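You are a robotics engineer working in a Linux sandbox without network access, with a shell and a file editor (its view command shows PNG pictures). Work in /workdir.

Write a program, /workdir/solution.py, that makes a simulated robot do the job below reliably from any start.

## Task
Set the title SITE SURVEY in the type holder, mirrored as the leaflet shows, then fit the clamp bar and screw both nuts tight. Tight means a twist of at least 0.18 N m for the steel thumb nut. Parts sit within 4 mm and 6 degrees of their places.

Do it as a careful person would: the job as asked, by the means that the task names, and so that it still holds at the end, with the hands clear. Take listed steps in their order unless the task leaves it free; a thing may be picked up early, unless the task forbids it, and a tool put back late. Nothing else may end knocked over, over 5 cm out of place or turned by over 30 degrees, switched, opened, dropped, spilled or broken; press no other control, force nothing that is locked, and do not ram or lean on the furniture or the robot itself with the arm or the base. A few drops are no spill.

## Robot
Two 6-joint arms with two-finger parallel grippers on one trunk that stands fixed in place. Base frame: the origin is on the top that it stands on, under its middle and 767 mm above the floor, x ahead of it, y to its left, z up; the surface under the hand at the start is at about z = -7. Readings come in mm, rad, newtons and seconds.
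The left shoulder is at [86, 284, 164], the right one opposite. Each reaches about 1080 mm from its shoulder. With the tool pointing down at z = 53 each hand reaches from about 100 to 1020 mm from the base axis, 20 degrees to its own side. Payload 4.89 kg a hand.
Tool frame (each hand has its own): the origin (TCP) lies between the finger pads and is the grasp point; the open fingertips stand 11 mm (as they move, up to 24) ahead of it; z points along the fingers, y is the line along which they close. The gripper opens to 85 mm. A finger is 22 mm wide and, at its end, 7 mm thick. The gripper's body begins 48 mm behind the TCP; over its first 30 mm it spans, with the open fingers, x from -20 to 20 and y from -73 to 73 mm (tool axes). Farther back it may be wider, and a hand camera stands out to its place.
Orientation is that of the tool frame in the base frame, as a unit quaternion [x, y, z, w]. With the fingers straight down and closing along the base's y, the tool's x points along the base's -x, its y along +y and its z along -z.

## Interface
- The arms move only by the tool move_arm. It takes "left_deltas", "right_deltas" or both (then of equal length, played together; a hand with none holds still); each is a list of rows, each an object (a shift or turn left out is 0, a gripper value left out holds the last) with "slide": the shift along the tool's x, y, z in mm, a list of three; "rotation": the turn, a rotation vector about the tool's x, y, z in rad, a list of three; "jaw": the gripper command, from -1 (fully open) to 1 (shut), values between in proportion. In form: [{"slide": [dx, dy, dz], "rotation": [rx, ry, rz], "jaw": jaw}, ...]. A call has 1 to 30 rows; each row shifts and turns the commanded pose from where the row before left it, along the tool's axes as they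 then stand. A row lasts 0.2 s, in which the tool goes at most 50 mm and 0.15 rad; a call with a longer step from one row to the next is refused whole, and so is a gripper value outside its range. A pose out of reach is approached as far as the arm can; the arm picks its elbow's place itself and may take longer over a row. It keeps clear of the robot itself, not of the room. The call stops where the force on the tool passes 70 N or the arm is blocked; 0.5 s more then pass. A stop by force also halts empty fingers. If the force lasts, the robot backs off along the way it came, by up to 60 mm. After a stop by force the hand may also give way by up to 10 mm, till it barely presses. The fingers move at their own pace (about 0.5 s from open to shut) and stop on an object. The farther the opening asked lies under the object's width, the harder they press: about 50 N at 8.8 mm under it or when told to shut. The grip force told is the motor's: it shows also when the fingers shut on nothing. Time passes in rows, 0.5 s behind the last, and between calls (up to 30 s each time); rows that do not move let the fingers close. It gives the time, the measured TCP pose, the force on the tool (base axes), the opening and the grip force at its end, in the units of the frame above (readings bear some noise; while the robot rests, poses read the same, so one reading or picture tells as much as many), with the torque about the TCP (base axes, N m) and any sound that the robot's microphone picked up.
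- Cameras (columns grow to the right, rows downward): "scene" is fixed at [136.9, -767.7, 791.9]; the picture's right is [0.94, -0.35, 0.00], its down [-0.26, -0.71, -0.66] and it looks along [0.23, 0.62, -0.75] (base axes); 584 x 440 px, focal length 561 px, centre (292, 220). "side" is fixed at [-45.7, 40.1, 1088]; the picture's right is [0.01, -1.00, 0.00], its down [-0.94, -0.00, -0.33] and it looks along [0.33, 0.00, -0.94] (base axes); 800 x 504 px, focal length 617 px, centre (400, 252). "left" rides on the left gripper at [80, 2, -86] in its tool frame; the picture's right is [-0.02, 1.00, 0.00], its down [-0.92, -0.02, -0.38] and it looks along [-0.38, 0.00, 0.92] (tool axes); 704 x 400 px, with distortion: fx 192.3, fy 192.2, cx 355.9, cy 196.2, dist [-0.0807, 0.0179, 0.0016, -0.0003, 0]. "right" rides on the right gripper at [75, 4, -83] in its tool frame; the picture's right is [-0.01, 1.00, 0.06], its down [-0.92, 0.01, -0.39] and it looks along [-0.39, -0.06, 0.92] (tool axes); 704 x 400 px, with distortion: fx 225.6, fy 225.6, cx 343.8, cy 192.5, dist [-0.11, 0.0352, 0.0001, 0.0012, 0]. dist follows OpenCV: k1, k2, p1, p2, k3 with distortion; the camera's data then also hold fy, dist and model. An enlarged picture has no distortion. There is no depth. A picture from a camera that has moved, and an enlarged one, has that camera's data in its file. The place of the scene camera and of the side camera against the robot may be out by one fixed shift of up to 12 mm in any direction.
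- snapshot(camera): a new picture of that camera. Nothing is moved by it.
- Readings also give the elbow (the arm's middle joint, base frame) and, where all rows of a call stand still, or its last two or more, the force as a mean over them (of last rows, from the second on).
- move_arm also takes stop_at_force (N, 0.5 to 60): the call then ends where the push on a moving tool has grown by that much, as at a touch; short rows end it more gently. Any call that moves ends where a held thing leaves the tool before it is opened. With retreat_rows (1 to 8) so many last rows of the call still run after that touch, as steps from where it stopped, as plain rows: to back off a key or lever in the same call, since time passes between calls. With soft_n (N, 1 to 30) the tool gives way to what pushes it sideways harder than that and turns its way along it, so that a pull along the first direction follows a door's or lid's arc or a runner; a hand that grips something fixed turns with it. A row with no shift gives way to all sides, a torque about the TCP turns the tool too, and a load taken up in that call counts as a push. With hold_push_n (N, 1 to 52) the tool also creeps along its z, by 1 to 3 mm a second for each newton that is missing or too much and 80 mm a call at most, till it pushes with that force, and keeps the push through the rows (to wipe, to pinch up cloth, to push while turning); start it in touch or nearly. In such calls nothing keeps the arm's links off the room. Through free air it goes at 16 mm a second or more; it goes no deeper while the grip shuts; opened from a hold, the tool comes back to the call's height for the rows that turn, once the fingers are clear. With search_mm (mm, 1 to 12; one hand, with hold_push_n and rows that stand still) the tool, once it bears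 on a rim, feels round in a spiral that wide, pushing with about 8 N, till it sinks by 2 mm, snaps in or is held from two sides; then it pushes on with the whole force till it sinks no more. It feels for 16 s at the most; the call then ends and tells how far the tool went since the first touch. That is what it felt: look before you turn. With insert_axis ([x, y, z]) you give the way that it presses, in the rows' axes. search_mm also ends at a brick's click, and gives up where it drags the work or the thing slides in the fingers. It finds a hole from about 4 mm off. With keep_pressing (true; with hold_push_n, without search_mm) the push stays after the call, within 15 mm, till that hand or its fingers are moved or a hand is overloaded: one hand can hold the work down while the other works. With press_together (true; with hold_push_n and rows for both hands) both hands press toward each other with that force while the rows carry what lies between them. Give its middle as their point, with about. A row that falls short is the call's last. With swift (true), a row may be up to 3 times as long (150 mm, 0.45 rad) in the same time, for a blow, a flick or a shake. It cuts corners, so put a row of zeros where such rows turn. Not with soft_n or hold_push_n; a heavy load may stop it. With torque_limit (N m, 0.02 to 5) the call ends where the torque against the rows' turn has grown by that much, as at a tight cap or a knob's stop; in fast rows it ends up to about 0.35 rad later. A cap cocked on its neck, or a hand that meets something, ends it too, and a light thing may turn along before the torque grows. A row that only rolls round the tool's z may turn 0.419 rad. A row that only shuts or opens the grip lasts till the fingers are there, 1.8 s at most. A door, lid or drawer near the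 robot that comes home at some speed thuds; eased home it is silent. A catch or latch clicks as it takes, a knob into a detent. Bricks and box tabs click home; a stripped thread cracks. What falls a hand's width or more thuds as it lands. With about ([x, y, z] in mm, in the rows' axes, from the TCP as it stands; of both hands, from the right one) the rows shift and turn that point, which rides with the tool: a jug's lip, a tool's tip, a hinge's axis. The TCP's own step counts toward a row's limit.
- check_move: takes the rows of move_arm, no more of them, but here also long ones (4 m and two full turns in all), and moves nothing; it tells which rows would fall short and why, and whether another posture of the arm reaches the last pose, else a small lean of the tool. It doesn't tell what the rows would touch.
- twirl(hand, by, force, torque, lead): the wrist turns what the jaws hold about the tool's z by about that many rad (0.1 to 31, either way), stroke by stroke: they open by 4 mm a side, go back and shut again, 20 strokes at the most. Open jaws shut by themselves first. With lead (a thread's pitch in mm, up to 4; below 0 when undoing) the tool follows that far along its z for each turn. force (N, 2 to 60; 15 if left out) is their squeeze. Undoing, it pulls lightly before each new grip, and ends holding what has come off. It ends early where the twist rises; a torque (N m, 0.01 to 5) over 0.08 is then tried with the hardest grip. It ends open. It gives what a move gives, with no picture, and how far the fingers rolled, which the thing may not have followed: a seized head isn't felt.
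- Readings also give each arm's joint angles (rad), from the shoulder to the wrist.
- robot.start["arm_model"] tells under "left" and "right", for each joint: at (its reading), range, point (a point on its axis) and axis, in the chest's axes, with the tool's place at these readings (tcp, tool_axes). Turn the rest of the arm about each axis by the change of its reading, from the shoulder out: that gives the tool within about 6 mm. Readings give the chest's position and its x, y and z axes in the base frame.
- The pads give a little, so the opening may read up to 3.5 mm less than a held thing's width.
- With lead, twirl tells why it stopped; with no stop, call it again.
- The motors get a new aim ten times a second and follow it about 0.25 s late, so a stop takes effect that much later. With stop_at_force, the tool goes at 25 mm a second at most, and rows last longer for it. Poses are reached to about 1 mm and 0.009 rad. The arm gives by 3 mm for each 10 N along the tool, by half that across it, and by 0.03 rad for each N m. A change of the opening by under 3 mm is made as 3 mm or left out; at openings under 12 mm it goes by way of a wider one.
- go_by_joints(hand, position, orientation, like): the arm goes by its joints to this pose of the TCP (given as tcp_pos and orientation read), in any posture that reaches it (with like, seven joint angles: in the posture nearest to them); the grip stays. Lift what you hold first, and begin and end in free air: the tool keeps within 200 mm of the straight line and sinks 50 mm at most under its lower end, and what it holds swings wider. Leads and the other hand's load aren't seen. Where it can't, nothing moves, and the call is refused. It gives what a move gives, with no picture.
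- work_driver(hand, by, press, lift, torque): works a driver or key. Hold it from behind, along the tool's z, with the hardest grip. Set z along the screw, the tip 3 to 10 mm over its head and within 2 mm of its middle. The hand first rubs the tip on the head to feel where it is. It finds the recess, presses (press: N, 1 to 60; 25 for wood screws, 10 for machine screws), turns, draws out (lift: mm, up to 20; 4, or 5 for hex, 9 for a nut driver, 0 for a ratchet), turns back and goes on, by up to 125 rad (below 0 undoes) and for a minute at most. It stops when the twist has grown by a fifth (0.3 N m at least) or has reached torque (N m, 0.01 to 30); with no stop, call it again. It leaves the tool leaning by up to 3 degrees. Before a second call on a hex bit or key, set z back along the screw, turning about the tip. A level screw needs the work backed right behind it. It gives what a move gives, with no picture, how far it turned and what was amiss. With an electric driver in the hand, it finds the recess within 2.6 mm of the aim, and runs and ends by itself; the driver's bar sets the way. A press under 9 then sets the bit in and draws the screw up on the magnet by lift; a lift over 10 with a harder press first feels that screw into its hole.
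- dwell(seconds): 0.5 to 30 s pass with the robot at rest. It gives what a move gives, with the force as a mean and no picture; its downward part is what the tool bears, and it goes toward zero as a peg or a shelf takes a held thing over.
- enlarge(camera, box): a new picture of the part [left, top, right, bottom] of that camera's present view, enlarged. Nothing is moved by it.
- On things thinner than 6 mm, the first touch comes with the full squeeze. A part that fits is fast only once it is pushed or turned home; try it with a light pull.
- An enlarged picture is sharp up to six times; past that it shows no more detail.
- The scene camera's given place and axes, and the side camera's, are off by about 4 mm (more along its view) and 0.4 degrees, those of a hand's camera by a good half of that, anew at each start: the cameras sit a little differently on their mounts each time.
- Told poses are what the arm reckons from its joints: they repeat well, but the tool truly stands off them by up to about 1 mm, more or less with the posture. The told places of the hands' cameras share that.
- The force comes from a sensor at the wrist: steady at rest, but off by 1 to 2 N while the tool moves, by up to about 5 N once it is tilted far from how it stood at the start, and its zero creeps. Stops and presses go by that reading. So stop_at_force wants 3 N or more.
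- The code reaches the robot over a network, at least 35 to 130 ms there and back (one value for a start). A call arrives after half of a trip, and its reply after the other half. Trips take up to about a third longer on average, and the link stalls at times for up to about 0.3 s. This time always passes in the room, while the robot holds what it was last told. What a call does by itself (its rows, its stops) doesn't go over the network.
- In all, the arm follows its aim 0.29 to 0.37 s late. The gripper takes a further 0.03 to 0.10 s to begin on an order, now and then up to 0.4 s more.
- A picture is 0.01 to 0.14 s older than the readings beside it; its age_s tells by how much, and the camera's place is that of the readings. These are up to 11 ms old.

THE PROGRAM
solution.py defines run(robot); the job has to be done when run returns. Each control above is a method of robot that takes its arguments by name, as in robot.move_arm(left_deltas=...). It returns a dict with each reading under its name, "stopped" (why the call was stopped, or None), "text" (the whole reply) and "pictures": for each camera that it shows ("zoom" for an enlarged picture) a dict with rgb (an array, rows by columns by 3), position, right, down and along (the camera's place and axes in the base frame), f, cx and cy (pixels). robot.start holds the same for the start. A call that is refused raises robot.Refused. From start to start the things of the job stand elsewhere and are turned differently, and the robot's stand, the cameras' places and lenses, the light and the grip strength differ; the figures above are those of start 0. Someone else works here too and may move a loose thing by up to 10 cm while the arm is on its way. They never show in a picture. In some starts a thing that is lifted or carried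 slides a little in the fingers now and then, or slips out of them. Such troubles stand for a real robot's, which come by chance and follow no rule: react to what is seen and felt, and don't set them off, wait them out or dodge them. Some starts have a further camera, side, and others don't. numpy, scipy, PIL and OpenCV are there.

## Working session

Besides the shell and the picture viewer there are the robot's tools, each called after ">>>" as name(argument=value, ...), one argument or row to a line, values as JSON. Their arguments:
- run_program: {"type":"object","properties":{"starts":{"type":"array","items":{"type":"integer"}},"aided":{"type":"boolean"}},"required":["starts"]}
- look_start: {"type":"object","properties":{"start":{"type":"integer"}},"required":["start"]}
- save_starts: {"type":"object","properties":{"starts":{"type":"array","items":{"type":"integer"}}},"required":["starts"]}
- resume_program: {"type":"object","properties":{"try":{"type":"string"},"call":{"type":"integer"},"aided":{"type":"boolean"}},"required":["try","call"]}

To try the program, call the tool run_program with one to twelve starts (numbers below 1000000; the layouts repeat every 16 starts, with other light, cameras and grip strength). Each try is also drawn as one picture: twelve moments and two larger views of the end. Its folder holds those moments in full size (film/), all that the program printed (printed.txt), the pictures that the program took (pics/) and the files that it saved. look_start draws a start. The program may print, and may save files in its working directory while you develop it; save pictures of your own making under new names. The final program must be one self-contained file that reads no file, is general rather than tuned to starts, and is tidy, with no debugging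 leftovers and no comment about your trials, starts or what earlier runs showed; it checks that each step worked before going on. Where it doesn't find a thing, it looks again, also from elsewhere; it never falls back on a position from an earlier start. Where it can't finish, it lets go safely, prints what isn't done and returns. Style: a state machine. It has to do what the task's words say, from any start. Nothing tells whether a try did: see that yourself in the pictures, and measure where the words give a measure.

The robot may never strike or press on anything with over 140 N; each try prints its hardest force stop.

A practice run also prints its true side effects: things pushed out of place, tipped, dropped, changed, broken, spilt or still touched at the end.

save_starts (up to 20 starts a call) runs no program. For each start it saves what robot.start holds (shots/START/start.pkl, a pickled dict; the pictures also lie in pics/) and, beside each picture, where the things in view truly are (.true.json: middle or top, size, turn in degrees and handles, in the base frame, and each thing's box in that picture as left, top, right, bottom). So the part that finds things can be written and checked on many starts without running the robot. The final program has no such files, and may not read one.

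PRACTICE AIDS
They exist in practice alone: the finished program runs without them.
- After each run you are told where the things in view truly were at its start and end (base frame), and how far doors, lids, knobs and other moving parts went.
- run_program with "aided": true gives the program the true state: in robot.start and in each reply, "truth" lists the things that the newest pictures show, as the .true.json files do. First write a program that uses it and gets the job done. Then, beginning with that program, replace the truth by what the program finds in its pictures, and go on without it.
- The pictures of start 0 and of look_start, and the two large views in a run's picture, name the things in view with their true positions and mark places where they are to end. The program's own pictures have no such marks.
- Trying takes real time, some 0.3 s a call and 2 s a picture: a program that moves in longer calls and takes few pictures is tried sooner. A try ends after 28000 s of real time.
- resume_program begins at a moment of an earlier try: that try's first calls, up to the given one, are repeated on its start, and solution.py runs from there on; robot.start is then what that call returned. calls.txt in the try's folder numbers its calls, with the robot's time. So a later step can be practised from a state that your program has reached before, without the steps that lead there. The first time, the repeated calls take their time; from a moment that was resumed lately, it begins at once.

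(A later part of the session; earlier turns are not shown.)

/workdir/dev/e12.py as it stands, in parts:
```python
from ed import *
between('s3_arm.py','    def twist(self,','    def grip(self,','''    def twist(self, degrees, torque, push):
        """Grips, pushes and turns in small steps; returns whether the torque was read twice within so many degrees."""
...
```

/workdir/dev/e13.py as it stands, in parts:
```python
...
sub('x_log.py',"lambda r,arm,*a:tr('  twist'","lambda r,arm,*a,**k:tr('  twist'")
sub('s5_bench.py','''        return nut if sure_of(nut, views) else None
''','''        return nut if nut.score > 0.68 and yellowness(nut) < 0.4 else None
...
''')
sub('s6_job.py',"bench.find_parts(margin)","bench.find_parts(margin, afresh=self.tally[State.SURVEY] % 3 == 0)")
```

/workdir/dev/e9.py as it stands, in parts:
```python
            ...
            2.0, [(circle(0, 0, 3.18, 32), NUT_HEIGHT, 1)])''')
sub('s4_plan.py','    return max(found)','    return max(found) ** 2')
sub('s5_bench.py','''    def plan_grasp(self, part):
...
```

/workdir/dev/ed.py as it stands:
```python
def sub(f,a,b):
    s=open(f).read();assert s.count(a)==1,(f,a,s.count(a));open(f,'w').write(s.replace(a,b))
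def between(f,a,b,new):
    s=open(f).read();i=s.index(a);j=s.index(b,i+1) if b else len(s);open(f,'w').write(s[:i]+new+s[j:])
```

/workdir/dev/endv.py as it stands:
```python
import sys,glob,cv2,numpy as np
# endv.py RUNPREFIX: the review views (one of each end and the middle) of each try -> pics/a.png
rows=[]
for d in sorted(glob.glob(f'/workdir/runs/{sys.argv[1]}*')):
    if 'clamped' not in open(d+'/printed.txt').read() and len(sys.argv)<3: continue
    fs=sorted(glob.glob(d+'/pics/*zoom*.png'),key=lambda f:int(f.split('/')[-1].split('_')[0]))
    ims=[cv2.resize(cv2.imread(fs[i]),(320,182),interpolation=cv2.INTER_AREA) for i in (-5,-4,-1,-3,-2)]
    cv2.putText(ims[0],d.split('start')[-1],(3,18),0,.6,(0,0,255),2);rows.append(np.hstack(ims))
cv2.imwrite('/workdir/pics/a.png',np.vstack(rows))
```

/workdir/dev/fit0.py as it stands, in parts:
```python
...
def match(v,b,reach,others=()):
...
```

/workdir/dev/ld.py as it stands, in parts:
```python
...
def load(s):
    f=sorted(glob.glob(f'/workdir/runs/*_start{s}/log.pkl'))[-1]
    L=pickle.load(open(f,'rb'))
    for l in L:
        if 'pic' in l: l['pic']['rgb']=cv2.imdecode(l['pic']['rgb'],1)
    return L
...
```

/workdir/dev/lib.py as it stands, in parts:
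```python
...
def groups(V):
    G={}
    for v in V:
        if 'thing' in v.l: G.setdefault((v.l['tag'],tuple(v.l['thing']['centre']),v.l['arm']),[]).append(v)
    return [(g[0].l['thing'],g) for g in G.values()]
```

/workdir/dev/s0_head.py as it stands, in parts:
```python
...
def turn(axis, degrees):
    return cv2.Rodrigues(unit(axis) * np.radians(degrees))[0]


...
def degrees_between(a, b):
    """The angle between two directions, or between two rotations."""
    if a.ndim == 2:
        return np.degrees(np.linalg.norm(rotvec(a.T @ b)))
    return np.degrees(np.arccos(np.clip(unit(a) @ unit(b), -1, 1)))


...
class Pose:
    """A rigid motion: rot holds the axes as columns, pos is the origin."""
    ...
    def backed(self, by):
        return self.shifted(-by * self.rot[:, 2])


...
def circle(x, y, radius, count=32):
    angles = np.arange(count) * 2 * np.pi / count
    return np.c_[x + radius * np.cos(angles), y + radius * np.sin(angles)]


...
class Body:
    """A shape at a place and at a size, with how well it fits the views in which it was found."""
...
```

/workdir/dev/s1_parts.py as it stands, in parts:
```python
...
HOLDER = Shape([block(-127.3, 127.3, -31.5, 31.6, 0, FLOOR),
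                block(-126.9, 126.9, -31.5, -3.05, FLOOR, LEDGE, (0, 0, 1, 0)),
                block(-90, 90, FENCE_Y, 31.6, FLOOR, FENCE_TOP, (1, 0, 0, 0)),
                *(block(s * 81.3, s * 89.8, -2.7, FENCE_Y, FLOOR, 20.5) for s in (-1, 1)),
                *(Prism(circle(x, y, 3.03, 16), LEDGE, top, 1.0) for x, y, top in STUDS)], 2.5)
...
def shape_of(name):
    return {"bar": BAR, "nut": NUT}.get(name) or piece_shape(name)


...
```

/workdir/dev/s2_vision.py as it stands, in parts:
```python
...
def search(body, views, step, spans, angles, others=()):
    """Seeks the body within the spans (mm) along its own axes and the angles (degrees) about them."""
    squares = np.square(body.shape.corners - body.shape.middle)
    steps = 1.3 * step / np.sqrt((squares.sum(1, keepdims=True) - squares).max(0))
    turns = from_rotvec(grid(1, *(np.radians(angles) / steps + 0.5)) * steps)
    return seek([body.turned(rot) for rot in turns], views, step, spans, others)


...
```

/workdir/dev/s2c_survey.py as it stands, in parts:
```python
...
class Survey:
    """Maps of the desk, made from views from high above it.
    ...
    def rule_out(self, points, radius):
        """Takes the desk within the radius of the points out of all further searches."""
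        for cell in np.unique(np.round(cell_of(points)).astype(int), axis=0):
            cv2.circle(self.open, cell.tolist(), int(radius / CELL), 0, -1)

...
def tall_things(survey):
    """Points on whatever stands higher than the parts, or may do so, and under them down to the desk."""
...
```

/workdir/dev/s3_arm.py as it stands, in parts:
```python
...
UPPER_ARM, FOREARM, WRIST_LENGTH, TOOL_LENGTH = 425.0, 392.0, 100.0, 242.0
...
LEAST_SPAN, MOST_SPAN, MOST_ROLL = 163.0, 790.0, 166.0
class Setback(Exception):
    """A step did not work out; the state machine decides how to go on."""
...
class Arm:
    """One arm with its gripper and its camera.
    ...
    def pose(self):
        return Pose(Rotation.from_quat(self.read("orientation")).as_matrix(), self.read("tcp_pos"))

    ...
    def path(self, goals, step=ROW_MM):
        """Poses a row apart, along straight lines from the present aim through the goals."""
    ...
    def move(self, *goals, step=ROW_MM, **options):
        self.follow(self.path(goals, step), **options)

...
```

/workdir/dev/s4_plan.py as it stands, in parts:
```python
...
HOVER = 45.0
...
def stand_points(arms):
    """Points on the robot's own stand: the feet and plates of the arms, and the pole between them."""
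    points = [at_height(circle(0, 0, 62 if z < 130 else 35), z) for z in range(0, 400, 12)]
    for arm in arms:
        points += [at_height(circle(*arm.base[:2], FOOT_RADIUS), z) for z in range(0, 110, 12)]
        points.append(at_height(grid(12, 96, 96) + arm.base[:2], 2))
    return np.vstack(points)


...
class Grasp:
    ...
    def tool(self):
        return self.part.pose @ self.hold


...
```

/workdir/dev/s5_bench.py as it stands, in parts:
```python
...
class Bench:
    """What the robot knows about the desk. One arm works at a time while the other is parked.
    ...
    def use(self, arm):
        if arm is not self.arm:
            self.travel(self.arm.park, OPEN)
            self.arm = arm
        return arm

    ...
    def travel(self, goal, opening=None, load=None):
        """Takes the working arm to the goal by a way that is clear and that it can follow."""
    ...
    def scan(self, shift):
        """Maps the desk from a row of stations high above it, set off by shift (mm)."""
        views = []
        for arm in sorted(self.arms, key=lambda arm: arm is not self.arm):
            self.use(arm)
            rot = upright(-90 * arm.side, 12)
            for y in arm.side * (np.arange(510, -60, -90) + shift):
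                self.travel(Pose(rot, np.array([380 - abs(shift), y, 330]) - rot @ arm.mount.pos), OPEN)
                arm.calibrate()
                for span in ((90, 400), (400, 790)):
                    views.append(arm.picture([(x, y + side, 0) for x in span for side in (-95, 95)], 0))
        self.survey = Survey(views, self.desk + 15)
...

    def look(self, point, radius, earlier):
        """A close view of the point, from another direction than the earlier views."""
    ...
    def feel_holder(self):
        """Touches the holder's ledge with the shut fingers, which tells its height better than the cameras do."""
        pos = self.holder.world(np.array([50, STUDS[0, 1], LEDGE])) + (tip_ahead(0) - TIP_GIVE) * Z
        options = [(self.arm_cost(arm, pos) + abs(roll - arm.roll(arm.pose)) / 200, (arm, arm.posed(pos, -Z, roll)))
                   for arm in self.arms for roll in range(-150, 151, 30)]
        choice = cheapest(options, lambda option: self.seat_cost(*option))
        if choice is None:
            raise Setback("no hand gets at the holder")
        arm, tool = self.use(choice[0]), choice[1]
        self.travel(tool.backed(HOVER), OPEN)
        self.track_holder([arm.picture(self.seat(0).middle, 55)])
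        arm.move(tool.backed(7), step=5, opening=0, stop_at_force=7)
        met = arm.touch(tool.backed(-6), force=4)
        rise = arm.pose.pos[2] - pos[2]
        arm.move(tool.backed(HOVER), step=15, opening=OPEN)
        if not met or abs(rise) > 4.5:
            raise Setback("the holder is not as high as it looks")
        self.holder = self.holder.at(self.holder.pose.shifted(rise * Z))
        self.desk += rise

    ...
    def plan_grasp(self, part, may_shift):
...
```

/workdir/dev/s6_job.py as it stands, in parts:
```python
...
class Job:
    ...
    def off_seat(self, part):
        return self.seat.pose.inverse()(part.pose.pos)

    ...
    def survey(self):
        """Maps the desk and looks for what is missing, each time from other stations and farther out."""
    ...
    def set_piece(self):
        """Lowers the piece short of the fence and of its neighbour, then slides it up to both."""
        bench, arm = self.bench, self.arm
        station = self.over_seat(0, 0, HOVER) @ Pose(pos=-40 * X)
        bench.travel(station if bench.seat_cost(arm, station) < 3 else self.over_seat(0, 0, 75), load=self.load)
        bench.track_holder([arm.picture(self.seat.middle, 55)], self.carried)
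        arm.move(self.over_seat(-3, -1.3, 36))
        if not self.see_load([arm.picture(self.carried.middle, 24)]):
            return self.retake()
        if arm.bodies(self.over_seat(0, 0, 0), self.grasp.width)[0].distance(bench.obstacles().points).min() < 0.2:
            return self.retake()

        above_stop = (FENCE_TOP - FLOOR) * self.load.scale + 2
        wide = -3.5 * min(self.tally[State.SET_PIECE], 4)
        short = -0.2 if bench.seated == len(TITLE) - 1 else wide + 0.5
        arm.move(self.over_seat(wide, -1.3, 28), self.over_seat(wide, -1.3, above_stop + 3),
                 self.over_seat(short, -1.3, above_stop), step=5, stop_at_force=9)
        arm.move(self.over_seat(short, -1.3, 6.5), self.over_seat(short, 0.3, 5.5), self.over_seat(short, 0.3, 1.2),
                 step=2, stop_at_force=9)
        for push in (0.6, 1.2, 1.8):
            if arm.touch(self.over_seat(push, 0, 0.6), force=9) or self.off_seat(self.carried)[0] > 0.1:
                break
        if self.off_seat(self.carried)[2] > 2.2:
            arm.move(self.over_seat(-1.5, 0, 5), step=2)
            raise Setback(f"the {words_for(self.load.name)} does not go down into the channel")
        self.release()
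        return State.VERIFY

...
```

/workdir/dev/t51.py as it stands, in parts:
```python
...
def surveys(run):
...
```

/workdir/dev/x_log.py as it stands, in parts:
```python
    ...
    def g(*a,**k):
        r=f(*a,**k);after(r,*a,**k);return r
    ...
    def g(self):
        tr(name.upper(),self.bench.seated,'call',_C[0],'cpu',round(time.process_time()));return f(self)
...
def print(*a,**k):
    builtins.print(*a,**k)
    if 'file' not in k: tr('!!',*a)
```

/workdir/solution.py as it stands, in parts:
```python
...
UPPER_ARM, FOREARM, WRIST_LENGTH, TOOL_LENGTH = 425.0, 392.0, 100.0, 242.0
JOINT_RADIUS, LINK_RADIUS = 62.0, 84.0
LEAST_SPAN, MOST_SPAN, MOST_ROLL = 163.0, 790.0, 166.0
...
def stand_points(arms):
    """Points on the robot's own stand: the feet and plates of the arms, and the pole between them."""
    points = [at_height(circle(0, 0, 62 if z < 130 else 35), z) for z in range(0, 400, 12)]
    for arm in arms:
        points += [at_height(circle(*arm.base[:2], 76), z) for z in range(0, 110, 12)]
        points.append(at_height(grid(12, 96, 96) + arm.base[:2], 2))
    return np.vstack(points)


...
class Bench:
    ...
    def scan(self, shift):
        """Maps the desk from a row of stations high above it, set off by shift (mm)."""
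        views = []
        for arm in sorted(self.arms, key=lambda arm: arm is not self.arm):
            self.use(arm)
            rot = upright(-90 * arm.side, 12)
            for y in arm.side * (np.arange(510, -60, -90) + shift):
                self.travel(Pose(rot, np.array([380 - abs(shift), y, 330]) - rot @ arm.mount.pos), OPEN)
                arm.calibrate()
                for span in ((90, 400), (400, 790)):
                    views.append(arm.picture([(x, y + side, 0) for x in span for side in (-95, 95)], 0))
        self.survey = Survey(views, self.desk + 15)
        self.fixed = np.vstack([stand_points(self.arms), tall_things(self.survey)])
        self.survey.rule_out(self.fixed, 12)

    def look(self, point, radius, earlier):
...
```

View /workdir/pics/a.png

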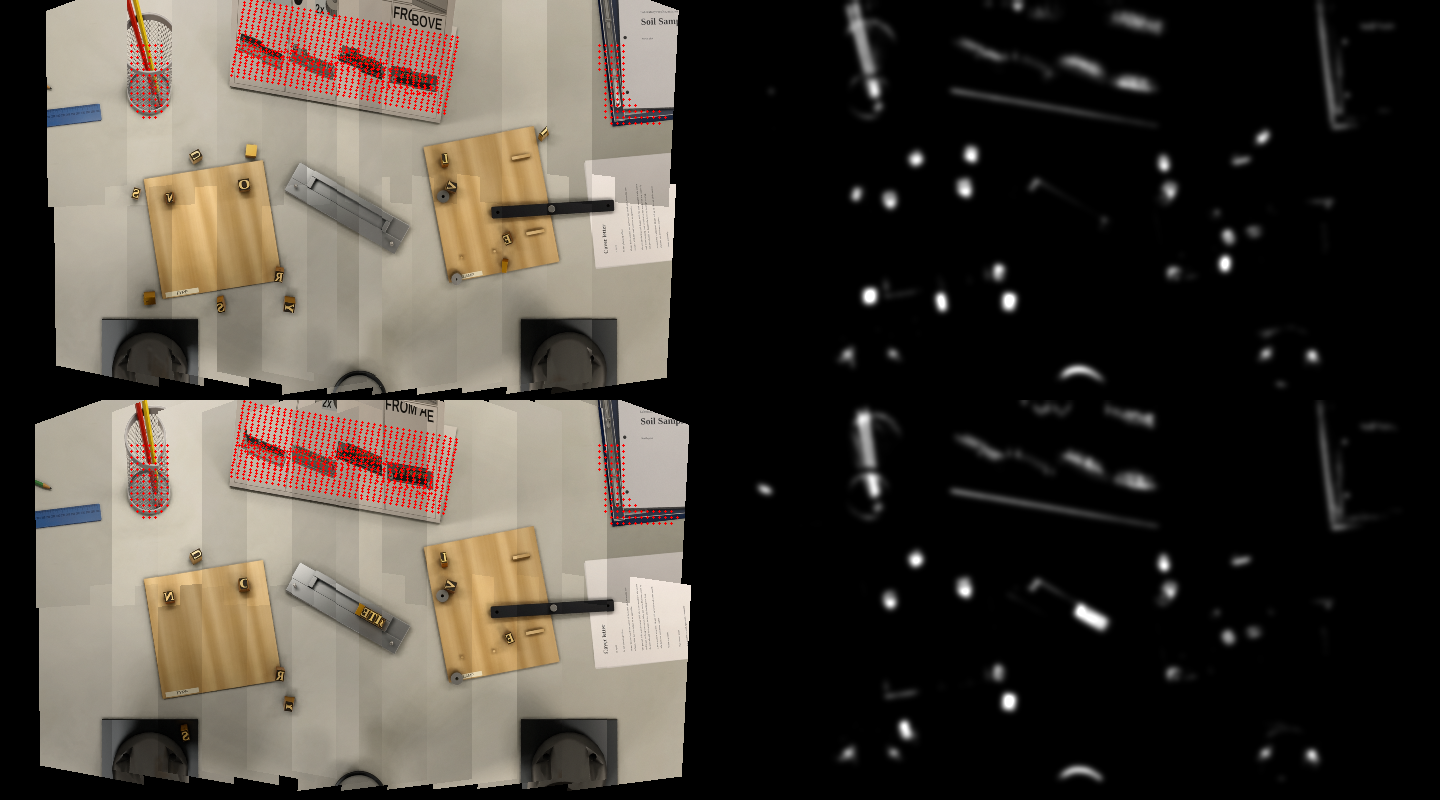

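```bash
cd /workdir/dev; cat > e14.py <<'E'
from ed import *
sub('s5_bench.py','''        self.fixed = np.vstack([stand_points(self.arms), tall_things(self.survey)])
        self.survey.rule_out(self.fixed, 12)
''','''        tall = tall_things(self.survey)
        self.fixed = np.vstack([stand_points(self.arms), tall])
        self.survey.rule_out(tall, 12)
        self.survey.rule_out(np.array([0 * X, *(arm.base for arm in self.arms)]), FOOT_RADIUS + 4)
''')
sub('s4_plan.py',"circle(*arm.base[:2], 76)","circle(*arm.base[:2], FOOT_RADIUS)")
sub('s3_arm.py',"JOINT_RADIUS, LINK_RADIUS = 62.0, 84.0","JOINT_RADIUS, LINK_RADIUS, FOOT_RADIUS = 62.0, 84.0, 76.0")
E
python3 e14.py; cat > t52.py <<'E'
from t51 import *
from multiprocessing import Pool
class R: Refused=Exception
r=R();r.start=pickle.load(open('/workdir/shots/13/start.pkl','rb'))
V=surveys('038_start1101')[1];S=Survey(V,11);T=tall_things(S);S.views=[]
def follow(self,path,opening=None,**k):
    p=path[-1];self.aim=p
    self.readings[self.name+'_tcp_pos']=p.pos;self.readings[self.name+'_orientation']=Rotation.from_matrix(p.rot).as_quat()
    if opening: self.readings[self.name+'_finger_gap']=opening
Arm.follow=follow;Arm.can_follow=lambda s,p:True
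class FV:
    def __init__(s,arm,point):
        s.eye=(arm.pose@arm.mount).pos;s.lean=degrees_between(arm.pose.rot[:,2],-Z);s.arm=arm.name
Arm.picture=lambda s,p,m:FV(s,p)
def job(a):
    x,y,yaw=a
    b=Bench(r);b.desk=-4;b.scale=1.0;b.fixed=np.vstack([stand_points(b.arms),T]);b.survey=S
    for arm in b.arms: arm.move(arm.park)
    b.holder=Body('holder',HOLDER,Pose(turn(Z,-119),(383,25,-4)));b.seated=5
    part=Body('S',shape_of('S'),Pose(turn(Z,yaw),(x,y,-4)))
    if min(np.hypot(x-a.base[0],y-a.base[1]) for a in b.arms)<89 or np.hypot(x,y)<75: return '#'
    if cKDTree(T[:,:2]).query((x,y))[0]<12: return 'T'
    try:
        vs=[]
        for i in range(2): vs.append(b.look(part.middle,30,vs))
    except Setback as s: return 'L' if 'look' in str(s) else 'l'
    b.loose=[part]
    try: g=b.plan_grasp(part,True)
    except Setback: return 'G'
    try: b.use(g.arm);b.travel(g.tool.backed(HOVER),g.opening)
    except Setback: return 'g'
    return '.' if g.rest is None else ','
if __name__=='__main__':
    ys=list(range(580,-20,-20));xs=[*range(640,520,-20),*range(200,50,-20)]
    if len(sys.argv)>1: ys=[-y for y in ys]
    with Pool(6) as P:
        for x in xs: print('%4d'%x,' '.join(P.map(job,[(x,y,(x*7+y*13)%360) for y in ys])),flush=True)
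E
nproc; time python3 t52.py
```

```text
2
 640 . . . . l l T T T T T , , , , , T T T T T T T T T T T T T T
 620 . . . . l l T T T T T G , , . , T T T T T T T T T T T T T T
 600 . . . , l L T T T T T L , . . . . , , T T T T T T T T T T T
 580 . . . , l L T T T T T L , , . . . . . . , . , , . T T T T T
 560 . . . . l l L T T T L , , , . . . . . . . . . . . . . , , .
 540 . . . . , , , L L L , , , . . . . . . . . . . . . . . . . .
 200 , , , , , , , , , , , , , , , , , , , , . . . . . . . . . .
 180 , , , , , , , , , , , , , , , , , , , , . . . . . . . . . .
 160 , , , , , , , , , , , , , , , , , , , , , . . . . . . . . .
 140 , , , , , , , # # # , , , , , , , , , , , . . . . . . . . .
 120 , , , , , # # # # # # # , , , , , , , , , . . . . . . , , ,
 100 , , , , G # # # # # # # , , , , , , , , , , . . . , , , , L
  80 , , , , # # # # # # # # # , , , , , , , , . . . . , L L L L
  60 , , , , # # # # # # # # # , , , , , , , , , . . , L L # # #
real	2m40.132s
user	4m57.511s
sys	0m0.859s
```

```bash
cd /workdir; for r in runs/035* runs/038*; do echo -n "${r:5} "; awk '/ FEEL 0/{f=1} f&&/touch/{print; exit}' $r/trace.txt | tr -d '\n'; grep -m1 -o "'holder' at \[[^]]*\] .* sc [0-9.]*" $r/trace.txt | sed 's/yaw.*sc/sc/' | tr -d '\n'; awk '/ FEEL 0/{f=1} f&&/ mv /{print " arm",$3; exit}' $r/trace.txt; done; awk '/ FEEL 0/{f=1} f{print; if(++n>9)exit}' runs/038_start1084/trace.txt | cut -c1-200; grep -B11 'not go down' runs/038_start1084/trace.txt | cut -c1-170
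```

```text
035_start1044  271.9   touch True [-0.21  0.31  5.96] [-0.6 -0.6  0.9]'holder' at [314.2  27.8   7.3] sc 1.029 arm l
035_start1072  284.5   touch True [-0.14 -0.18  5.62] [ 0.5 -0.5  0.3]'holder' at [347.  -39.    6.2] sc 1.002 arm l
035_start1073  281.0   touch True [0.53 0.79 5.45] [0.3 0.7 1. ]'holder' at [392.7  99.5  10.3] sc 1.080 arm l
035_start1074  243.9   touch True [-0.82 -0.09  5.74] [-0.8 -0.3  0.4]'holder' at [ 368.  -100.3    7.7] sc 0.951 arm l
035_start1075  257.5   touch True [0.4  0.29 6.4 ] [ 0.2 -0.1  0.8]'holder' at [348.7  26.9   5.9] sc 0.969 arm r
035_start1078  261.9   touch True [-0.7  -0.07  4.97] [0.4 0.2 0.9]'holder' at [356.8  21.7  13.2] sc 0.971 arm r
035_start1081  313.5   touch True [-0.08 -0.41  6.31] [-1.   0.   0.1]'holder' at [333.3  59.6  12.1] sc 1.021 arm l
035_start1082  285.6   touch True [-0.2   0.17  5.2 ] [-0.6 -0.2  0.5]'holder' at [451.5  45.1  11.7] sc 0.984 arm l
035_start1083  281.9   touch True [-0.14 -0.03  6.2 ] [-0.1  0.2  1.1]'holder' at [396.2  14.4   5.4] sc 0.972 arm r
035_start1085  300.6   touch True [-0.22 -0.5   4.29] [ 0.4 -0.2  0.6]'holder' at [383.5  23.8  11.4] sc 1.009 arm l
038_start1076  307.1   touch True [0.77 0.22 5.06] [-0.5 -0.1  0.7]'holder' at [314.2  27.4   9.3] sc 1.025 arm l
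038_start1077  338.2   touch True [-0.02  0.19  6.49] [-0.9 -0.2  0.4]'holder' at [331.4  72.5   7.9] sc 1.061 arm l
038_start1079  255.6   touch True [ 0.1  -0.72  4.48] [0.  0.4 1.1]'holder' at [360.4   3.6   9.6] sc 1.026 arm l
038_start1080  282.6   touch True [0.16 0.18 6.09] [-0.2  0.2  1.2]'holder' at [318.3 -26.    7.3] sc 1.084 arm l
038_start1084  335.3   touch True [ 0.22 -0.51  4.84] [-0.1 -0.4  0. ]'holder' at [351.3   3.2  12.7] sc 0.940 arm l
038_start1086  282.1   touch True [ 0.75 -0.43  5.9 ] [0.5 0.  1.2]'holder' at [303.6 -27.3   4.2] sc 0.923 arm l
038_start1087  246.7   touch True [ 0.06 -0.26  7.01] [ 0.5 -0.4  0.3]'holder' at [400.7  60.   11.9] sc 0.989 arm l
038_start1090  302.9   touch True [-0.13  0.32  5.45] [ 0.3 -0.1  1.5]'holder' at [ 368.9 -101.3    8.5] sc 0.948 arm r
038_start1098  272.3   touch True [-0.11 -0.35  5.55] [-0.3  0.   0.7]'holder' at [452.   43.7  12.1] sc 0.967 arm l
038_start1101  343.6   touch True [ 0.57 -0.23  5.32] [0.2 0.2 1. ]'holder' at [383.3  24.5  11.6] sc 0.996 arm r
 327.0 FEEL 0 call 220 cpu 122
 330.2     mv l 7 [311.1  31.6  81.6] err [ 0.11 -0.76 -0.44 -0.36  0.01  0.02] F [-0.5  0.5 -0.6]
 330.2    locate #31 [81] 'holder' at [350.2   4.   12.7] yaw 160.5 up [-0.  0.  1.] sc 0.940 score 0.74 [ 1.34 -0.43 -0.    0.    0.   -0.13]
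 330.2   track #32 [81] 'holder' 0.74 [ 1.33 -0.44  0.    0.    0.   -0.13]
 332.9     mv l 8 [311.4  31.6  42.7] err [-0.12 -0.57  0.46 -0.11  0.04  0.02] F [-0.6 -0.1 -0.2]
 335.3   call 225 move_arm stopped in row 9 (left hand): the force on the tool changed by as much as was asked; the commanded pose now lies on the row's line, as far along as the tool got
 335.3   touch True [ 0.22 -0.51  4.84] [-0.1 -0.4  0. ]
 336.9     mv l 4 [311.9  32.5  81.1] err [0.08 0.44 0.06 0.08 0.22 0.02] F [-0.8  0.1 -0.7]
 336.9 CHOOSE 0 call 226 cpu 122
 336.9 PICK 0 call 226 cpu 122
 459.4   track #55 [106] 'holder' 0.81 [-1.98  0.33 -0.    0.   -0.   -0.06]
 460.7     mv r 1 [304.3  12.2  79. ] err [-0.47  0.18  0.78 -0.21  0.05 -0.04] F [1.2 0.5 0.6] off [-3.44 -1.61 35.23]
 460.7    refit #56 [107] 'I' 0.89 [-0.12  0.8  -0.26  0.17  0.78  0.01]
 460.7   load firm True [ 7.8 -0.3 25.2] tilt 0.66
 462.8     mv r 6 [304.1  13.4  55.5] err [ 0.47  0.56  0.12  0.04 -0.29 -0.05] F [0.8 0.5 0.9] off [-2.7  -1.83 11.52]
 464.9     mv r 7 [303.9  11.3  46.3] err [-0.02  0.11 -1.16  0.02  0.3  -0.05] F [1.1 0.9 4. ] off [-2.85  0.21  2.4 ]
 466.4     mv r 4 [301.3  12.5  46.4] err [-0.76  0.08 -1.87  0.11  0.17 -0.16] F [1.8 0.2 6. ] off [-0.08  0.01  2.49]
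 466.4   touch False [ 0.76 -0.19  1.86] [1.8 0.2 6. ]
 467.5     mv r 2 [300.3  13.   46.3] err [-0.25  0.22 -1.76  0.22 -0.55  0.18] F [ 1.9 -2.5 11.7] off [ 0.59 -0.1   2.29]
 467.5   touch False [0.33 0.12 1.76] [ 1.9 -2.5 11.7]
 468.9     mv r 3 [301.6  12.3  46.4] err [ 0.94 -0.01  2.55 -0.27 -0.    0.18] F [0.6 0.1 4. ] off [-0.53 -0.18  2.46]
 468.9 !! SET_PIECE: the letter I does not go down into the channel.
--
 603.5   track #84 [131] 'holder' 0.77 [-0.03  0.31  0.    0.    0.   -0.17]
 604.8     mv r 1 [333.    1.4  81. ] err [ 0.29 -0.17 -0.23  0.14 -0.31 -0.19] F [0.4 1.2 1. ] off [-3.09 -1.53 36.28]
 604.8    refit #85 [132] ' ' 0.85 [-0.67  0.11 -0.16  0.58  0.2  -0.39]
 604.8   load firm True [-6.6 -0.6 27. ] tilt 0.64
 606.9     mv r 6 [332.7   1.7  56.8] err [ 0.45 -0.57 -0.22  0.03 -0.08  0.2 ] F [0.9 0.8 1.2] off [-3.4  -1.91 11.91]
 609.0     mv r 7 [332.1   0.   47.2] err [ 0.45 -0.37 -1.1   0.03 -0.08 -0.16] F [1.6 1.6 2.2] off [-3.39 -0.07  2.31]
 610.6     mv r 4 [329.8   1.   47.2] err [ 1.55 -0.25 -1.7  -0.05  0.16 -0.27] F [ 4.5 -0.6  6.7] off [-1.05 -0.19  2.28]
 610.6   touch False [ 1.54 -0.28  1.7 ] [ 4.5 -0.6  6.7]
 611.9     mv r 3 [327.9   1.6  47.1] err [ 0.15 -0.19 -1.6   0.03 -0.08  0.31] F [5.9 0.4 8.2] off [ 1.1  -0.24  2.21]
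 611.9   touch False [0.21 0.12 1.6 ] [5.9 0.4 8.2]
 613.2     mv r 3 [328.2   1.2  47.2] err [-2.13  0.1   2.7   0.1  -0.33  0.2 ] F [2.4 2.5 1.7] off [0.84 0.01 2.34]
 613.2 !! SET_PIECE: the space does not go down into the channel.
--
 693.8   track #100 [149] 'holder' 0.83 [0.   0.15 0.   0.   0.   0.  ]
 695.3     mv r 1 [330.9   0.7  80.4] err [ 0.31  0.81  0.37  0.02  0.15 -0.32] F [1.1 1.2 1.1] off [-3.41 -0.46 35.61]
 695.3    refit #101 [150] ' ' 0.93 [-0.28 -0.31 -0.21  0.15 -1.24 -0.19]
 695.3   load firm True [-7.1 -0.3 27.1] tilt 1.42
 697.4     mv r 6 [335.8  -0.4  57. ] err [-0.61 -0.16 -0.21  0.04 -0.08 -0.24] F [0.7 1.3 1.1] off [-9.33 -1.45 11.88]
 699.5     mv r 7 [336.5  -1.8  47.3] err [ 0.53 -0.67 -0.96  0.02 -0.19 -0.24] F [1.1 1.2 4.3] off [-10.38  -0.34   2.2 ]
 702.2     mv r 10 [327.4   1.1  47.5] top 47 err [ 1.59 -0.11 -1.74  0.06  0.03 -0.12] F [ 5.2 -0.1  7. ] off [-0.98 -0.13  2.37]
 702.2   touch False [ 1.5  -0.41  1.77] [ 5.2 -0.1  7. ]
 703.9   call 515 move_arm stopped in row 3 (right hand): the force on the tool changed by as much as was asked; the commanded pose now lies on the row's line, as far alo
 703.9   touch True [0.77 0.3  1.77] [0.7 1.2 4.8]
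 705.0     mv r 2 [328.    0.5  48.2] err [ 0.17  0.28  1.93  0.15 -0.1  -0.12] F [1.4 4.2 1.1] off [-1.65  0.18  3.09]
 705.0 !! SET_PIECE: the space does not go down into the channel.
```

```bash
cd /workdir; python3 - <<'E'
import re
last=None;st=''
for l in open('runs/038_start1090/trace.txt'):
    m=re.match(r'\s*[\d.]+ ([A-Z_]+ \d+) call',l)
    if m: st=m.group(1)
    m=re.search(r"^\s*([\d.]+).*'holder' at (\[.*?\]) yaw ([-\d.]+).*score ([\d.]+)",l)
    if m and (last is None or abs(float(m.group(3))-last)>0.7): print(st,m.groups());last=float(m.group(3))
E
for r in runs/038*; do echo -n "${r:14}: "; grep -E ' tq| twist \(' $r/trace.txt | awk '{if($2=="tq")printf "%s ",$3; else printf "| "}'; echo; done;  python3 dev/endv.py 038
```

```text
SURVEY 0 ('78.4', '[ 368.9 -101.3    8.5]', '175.8', '0.75')
SET_PIECE 0 ('347.9', '[368.1 -99.7   7.9]', '176.7', '0.60')
SET_PIECE 1 ('408.8', '[ 368.3 -101.8    9.9]', '175.8', '0.74')
SET_PIECE 2 ('507.4', '[ 367.  -100.3    9.9]', '177.0', '0.67')
SET_PIECE 3 ('542.3', '[ 366.9 -101.7    9.9]', '176.2', '0.79')
VERIFY 3 ('553.4', '[ 365.4 -101.4    9.9]', '177.0', '0.76')
SET_PIECE 4 ('574.8', '[ 365.7 -102.8    9.9]', '176.1', '0.75')
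SET_PIECE 5 ('604.7', '[ 364.6 -101.5    9.9]', '177.0', '0.66')
VERIFY 5 ('614.8', '[ 364.7 -102.6    9.9]', '176.1', '0.78')
VERIFY 12 ('1464.7', '[ 364.2 -105.     9.9]', '174.5', '0.71')
VERIFY 13 ('1739.3', '[366.4 -94.5   9.9]', '169.3', '0.66')
1076: 0.13 0.33 0.36 0.29 | 0.04 0.26 0.22 0.21 0.12 0.14 0.12 0.06 0.15 0.22 0.31 0.23 0.38 0.38 0.24 | 
1077: -0.15 0.20 0.01 0.25 -0.04 0.13 0.13 0.45 0.46 0.13 | -0.06 0.35 0.14 0.30 0.33 0.23 | 
1079: 0.11 0.13 0.23 0.23 0.29 0.34 0.27 0.38 0.19 | -0.19 0.17 0.29 0.27 0.33 0.28 0.39 0.26 | 
1080: -0.09 0.18 0.15 0.03 0.31 0.14 0.13 0.23 0.33 0.32 0.33 0.24 | -0.23 0.22 0.19 0.18 0.49 0.51 0.18 | 
1084: -0.14 0.19 0.09 -0.03 0.19 0.27 0.32 0.35 0.30 | 0.02 0.21 0.02 0.19 0.27 0.29 0.31 0.34 0.18 | 
1086: 0.05 0.20 0.37 0.41 0.08 | 0.17 0.23 0.26 0.34 0.33 0.15 | 
1087: -0.15 0.16 -0.07 -0.07 0.27 0.32 0.18 0.44 -0.22 | -0.20 0.32 0.17 0.24 0.41 0.25 | 
1090: -0.10 0.16 0.21 -0.06 0.28 0.17 0.41 0.25 | 0.11 -0.12 0.11 0.24 0.29 0.27 0.08 0.25 0.41 0.32 -0.04 | 
1098: -0.05 0.06 0.17 0.15 0.19 0.22 0.26 0.30 0.35 0.30 0.34 0.12 | 0.15 0.22 0.26 0.30 0.30 0.35 0.32 0.08 | 
1101: 
```

View /workdir/pics/a.png

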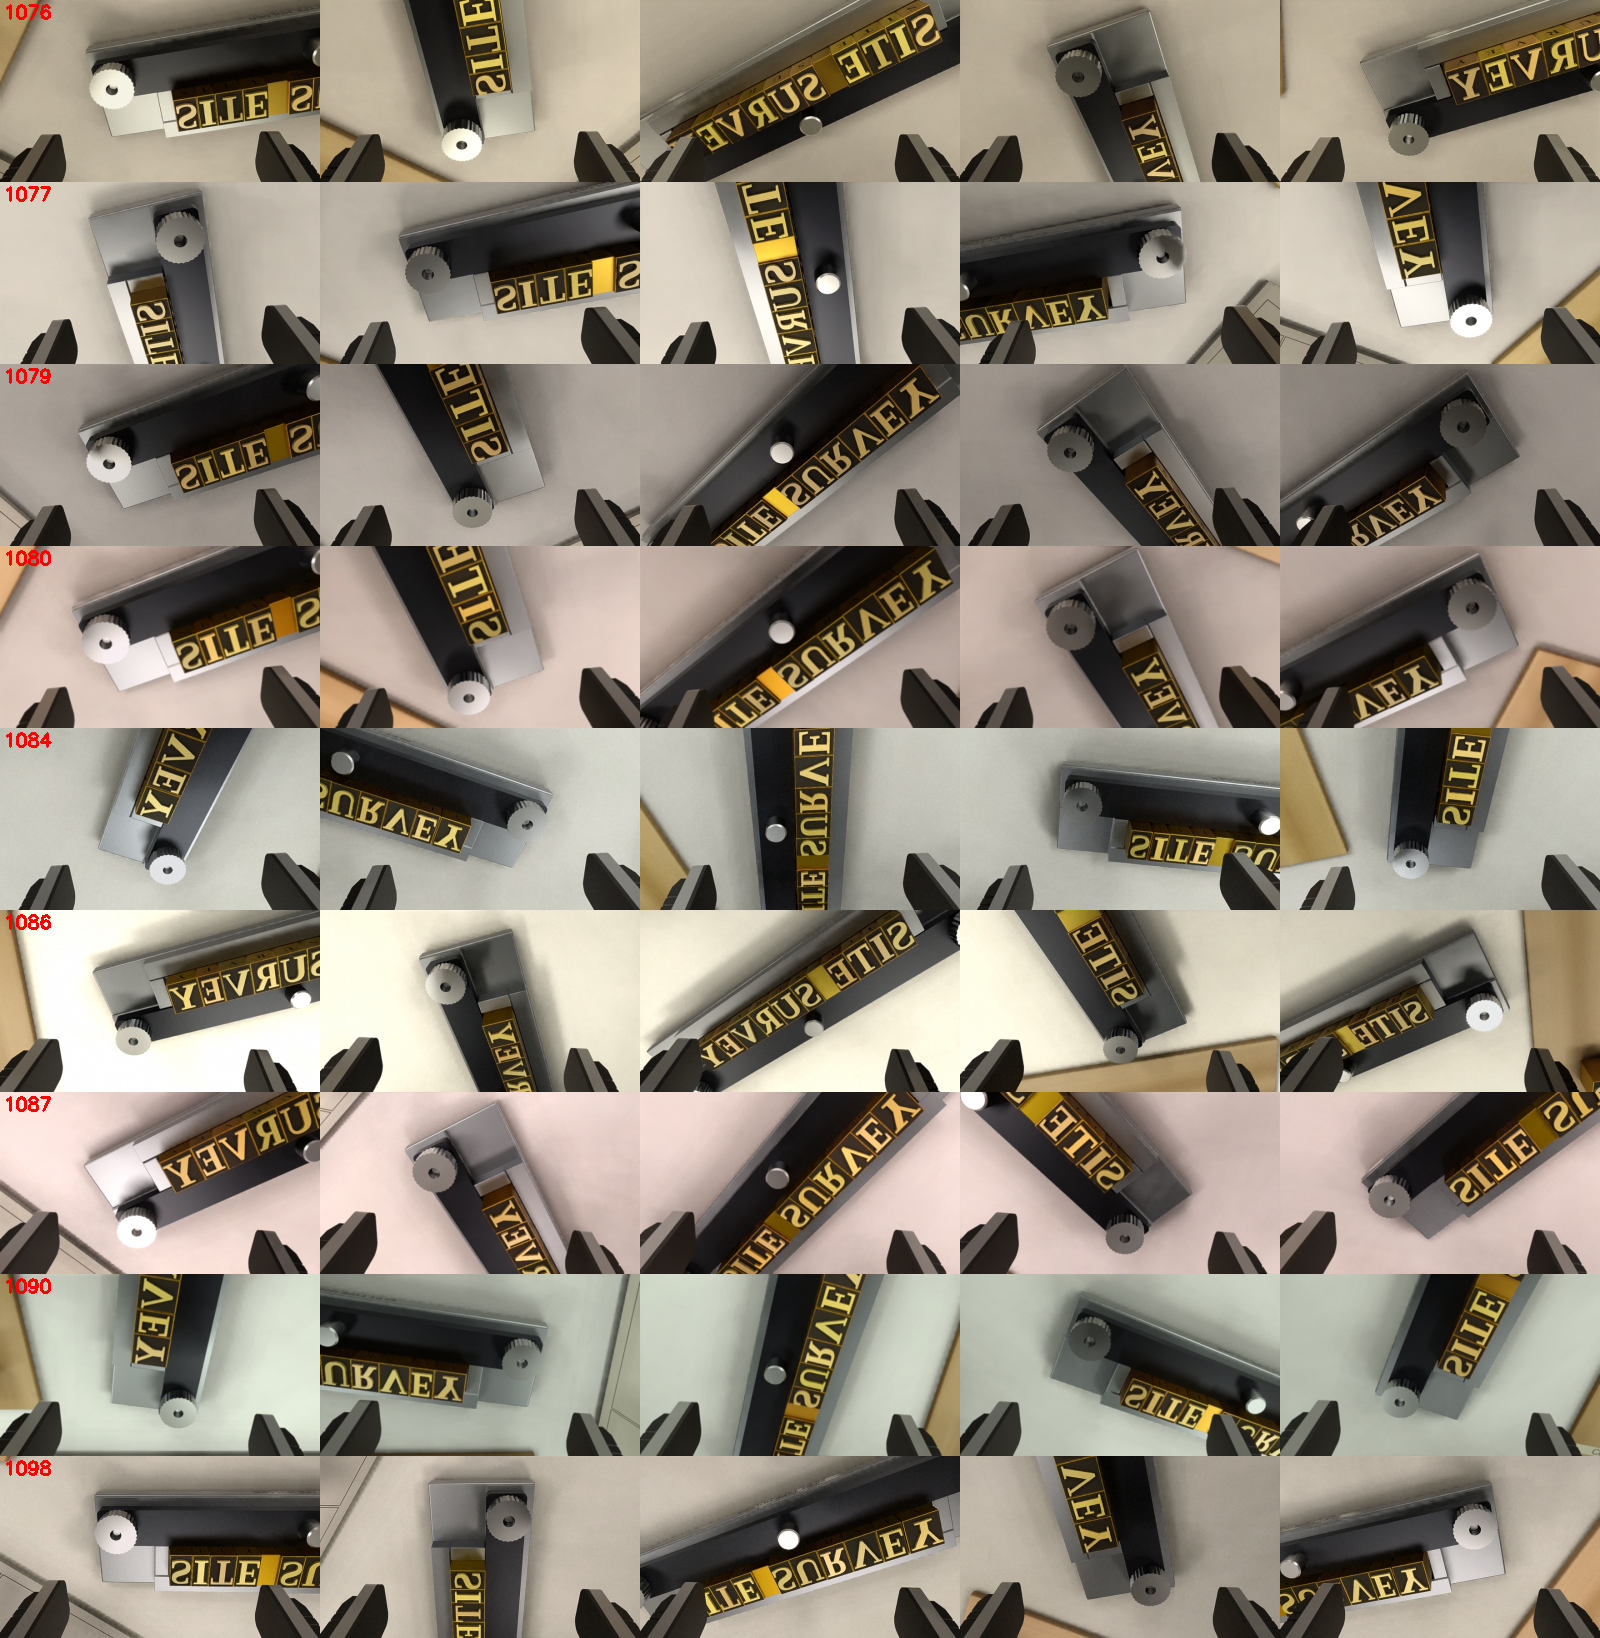

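```bash
cd /workdir/dev; cat > e15.py <<'E'
from ed import *
sub('s5_bench.py','''            raise Setback("the holder is not as high as it looks")
''','''            raise Setback("the holder is not as high as it looks")
        rise -= np.clip(rise / 2, -0.7, 0.7)
''')
sub('s5_bench.py','''"""Touches the holder's ledge with the shut fingers, which tells its height better than the cameras do."""''','''"""Touches the holder's ledge with the shut fingers, and sets its height between what is felt and seen."""''')
sub('s6_job.py',"if self.off_seat(self.carried)[2] > 2.2:","if self.off_seat(self.carried)[2] > 2.2 + 0.3 * min(self.tally[\"setbacks\"], 4):")
E
python3 e15.py; cd ..; grep -E 'TIGHTEN|twist \(|VERIFY 1[23]' runs/038_start1076/trace.txt | cut -c1-150; cat > solution.py <<'E'
import numpy as np
from scipy.spatial.transform import Rotation as R
def run(robot):
    s=dict(robot.start)
    h='left' if s['left_tcp_pos'][2]<s['right_tcp_pos'][2] else 'right'
    def mv(rows,**k):
        r=robot.move_arm(**{h+'_deltas':rows},**k);s.update(r)
        if r['stopped']: print(r['stopped'])
        return r[h+'_ft_torque'][2]
    def sweep(deg,n):
        t=[mv([{'rotation':[0,0,float(np.radians(deg))]}]) for i in range(n)]
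        print(deg,' '.join('%d'%round(100*x) for x in t),s[h+'_tcp_pos'],s[h+'_force'])
    mv([{'jaw':0.2},{},{}]);print('zero',mv([{}]*3))
    mv([{'jaw':1},{},{}]);mv([{}]*5,hold_push_n=18)
    sweep(-2,40);sweep(2,40);sweep(-2,40);sweep(2,48)
    mv([{}]*5,hold_push_n=1);mv([{'jaw':0.2},{},{}]);mv([{'slide':[0,0,-20]}]*3)
E
```

```text
1371.6 TIGHTEN 12 call 959 cpu 159
1378.2   twist (40, 0.3) True [ 0.11 -0.11  0.29] [ 0.5  0.3 -0.2] [385.6 -68.4  44.7] roll -14.80
1381.0 VERIFY 12 call 966 cpu 159
1663.0 TIGHTEN 13 call 1043 cpu 163
1679.7   twist (40, 0.3) True [ 0.18 -0.13  0.24] [ 3.9 -3.   0.6] [227.3  97.9  42. ] roll -33.68
1682.9 VERIFY 13 call 1061 cpu 163
```

```bash
cd /workdir; cat solution.py | tail -60; ls dev; wc -l dev/s*_*.py
```

```text
import numpy as np
from scipy.spatial.transform import Rotation as R
def run(robot):
    s=dict(robot.start)
    h='left' if s['left_tcp_pos'][2]<s['right_tcp_pos'][2] else 'right'
    def mv(rows,**k):
        r=robot.move_arm(**{h+'_deltas':rows},**k);s.update(r)
        if r['stopped']: print(r['stopped'])
        return r[h+'_ft_torque'][2]
    def sweep(deg,n):
        t=[mv([{'rotation':[0,0,float(np.radians(deg))]}]) for i in range(n)]
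        print(deg,' '.join('%d'%round(100*x) for x in t),s[h+'_tcp_pos'],s[h+'_force'])
    mv([{'jaw':0.2},{},{}]);print('zero',mv([{}]*3))
    mv([{'jaw':1},{},{}]);mv([{}]*5,hold_push_n=18)
    sweep(-2,40);sweep(2,40);sweep(-2,40);sweep(2,48)
    mv([{}]*5,hold_push_n=1);mv([{'jaw':0.2},{},{}]);mv([{'slide':[0,0,-20]}]*3)
base0.py
boxes.pkl
build.sh
cache_sv0.pkl
cache_sv13.pkl
cache_sv15.pkl
cache_sv2.pkl
cache_sv21.pkl
cache_sv26.pkl
cache_sv29.pkl
cache_sv3.pkl
cache_sv6.pkl
cache_sv8.pkl
collect.py
e1.py
e10.py
e11.py
e12.py
e13.py
e14.py
e15.py
e2.py
e3.py
e4.py
e5.py
e6.py
e7.py
e8.py
e9.py
ed.py
endv.py
fit0.py
fix0_left.pkl
fix0_right.pkl
fv.py
glyph.txt
glyphs.pkl
glyphs2.pkl
ld.py
lib.py
lint.py
map_016_start3.pkl
map_017_start12.pkl
map_017_start13.pkl
map_017_start15.pkl
map_017_start2.pkl
map_017_start26.pkl
map_017_start6.pkl
map_017_start8.pkl
map_017_start9.pkl
map_018_start12.pkl
map_018_start13.pkl
map_018_start26.pkl
map_018_start9.pkl
map_019_start0.pkl
map_019_start1.pkl
map_019_start11.pkl
map_019_start12.pkl
map_019_start25.pkl
map_019_start4.pkl
map_019_start5.pkl
map_019_start7.pkl
meas_holder.py
mont.py
moved.py
s0_head.py
s1_parts.py
s2_vision.py
s2b_pieces.py
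s2c_survey.py
s3_arm.py
s4_plan.py
s5_bench.py
s6_job.py
solution_022.py
sv.py
t1.py
t10.py
t11.py
t12.py
t13.py
t14.py
t15.py
t16.py
t17.py
t18.py
t19.py
t2.py
t20.py
t21.py
t22.py
t23.py
t24.py
t25.py
t26.py
t27.py
t28.py
t29.py
t3.py
t30.py
t31.py
t32.py
t4.py
t40.py
t41.py
t42.py
t43.py
t44.py
t45.py
t46.py
t47.py
t48.py
t49.py
t5.py
t50.py
t51.py
t52.py
t6.py
t7.py
t8.py
t9.py
tg.sh
tomo.py
x1.py
x2.py
x3.py
x4.py
x5.py
x6.py
x_common.py
x_log.py
xv.py
   245 dev/s0_head.py
   135 dev/s1_parts.py
   233 dev/s2_vision.py
   130 dev/s2b_pieces.py
   191 dev/s2c_survey.py
   215 dev/s3_arm.py
   173 dev/s4_plan.py
   440 dev/s5_bench.py
   440 dev/s6_job.py
  2168 dev/solution_022.py
  4370 total
```

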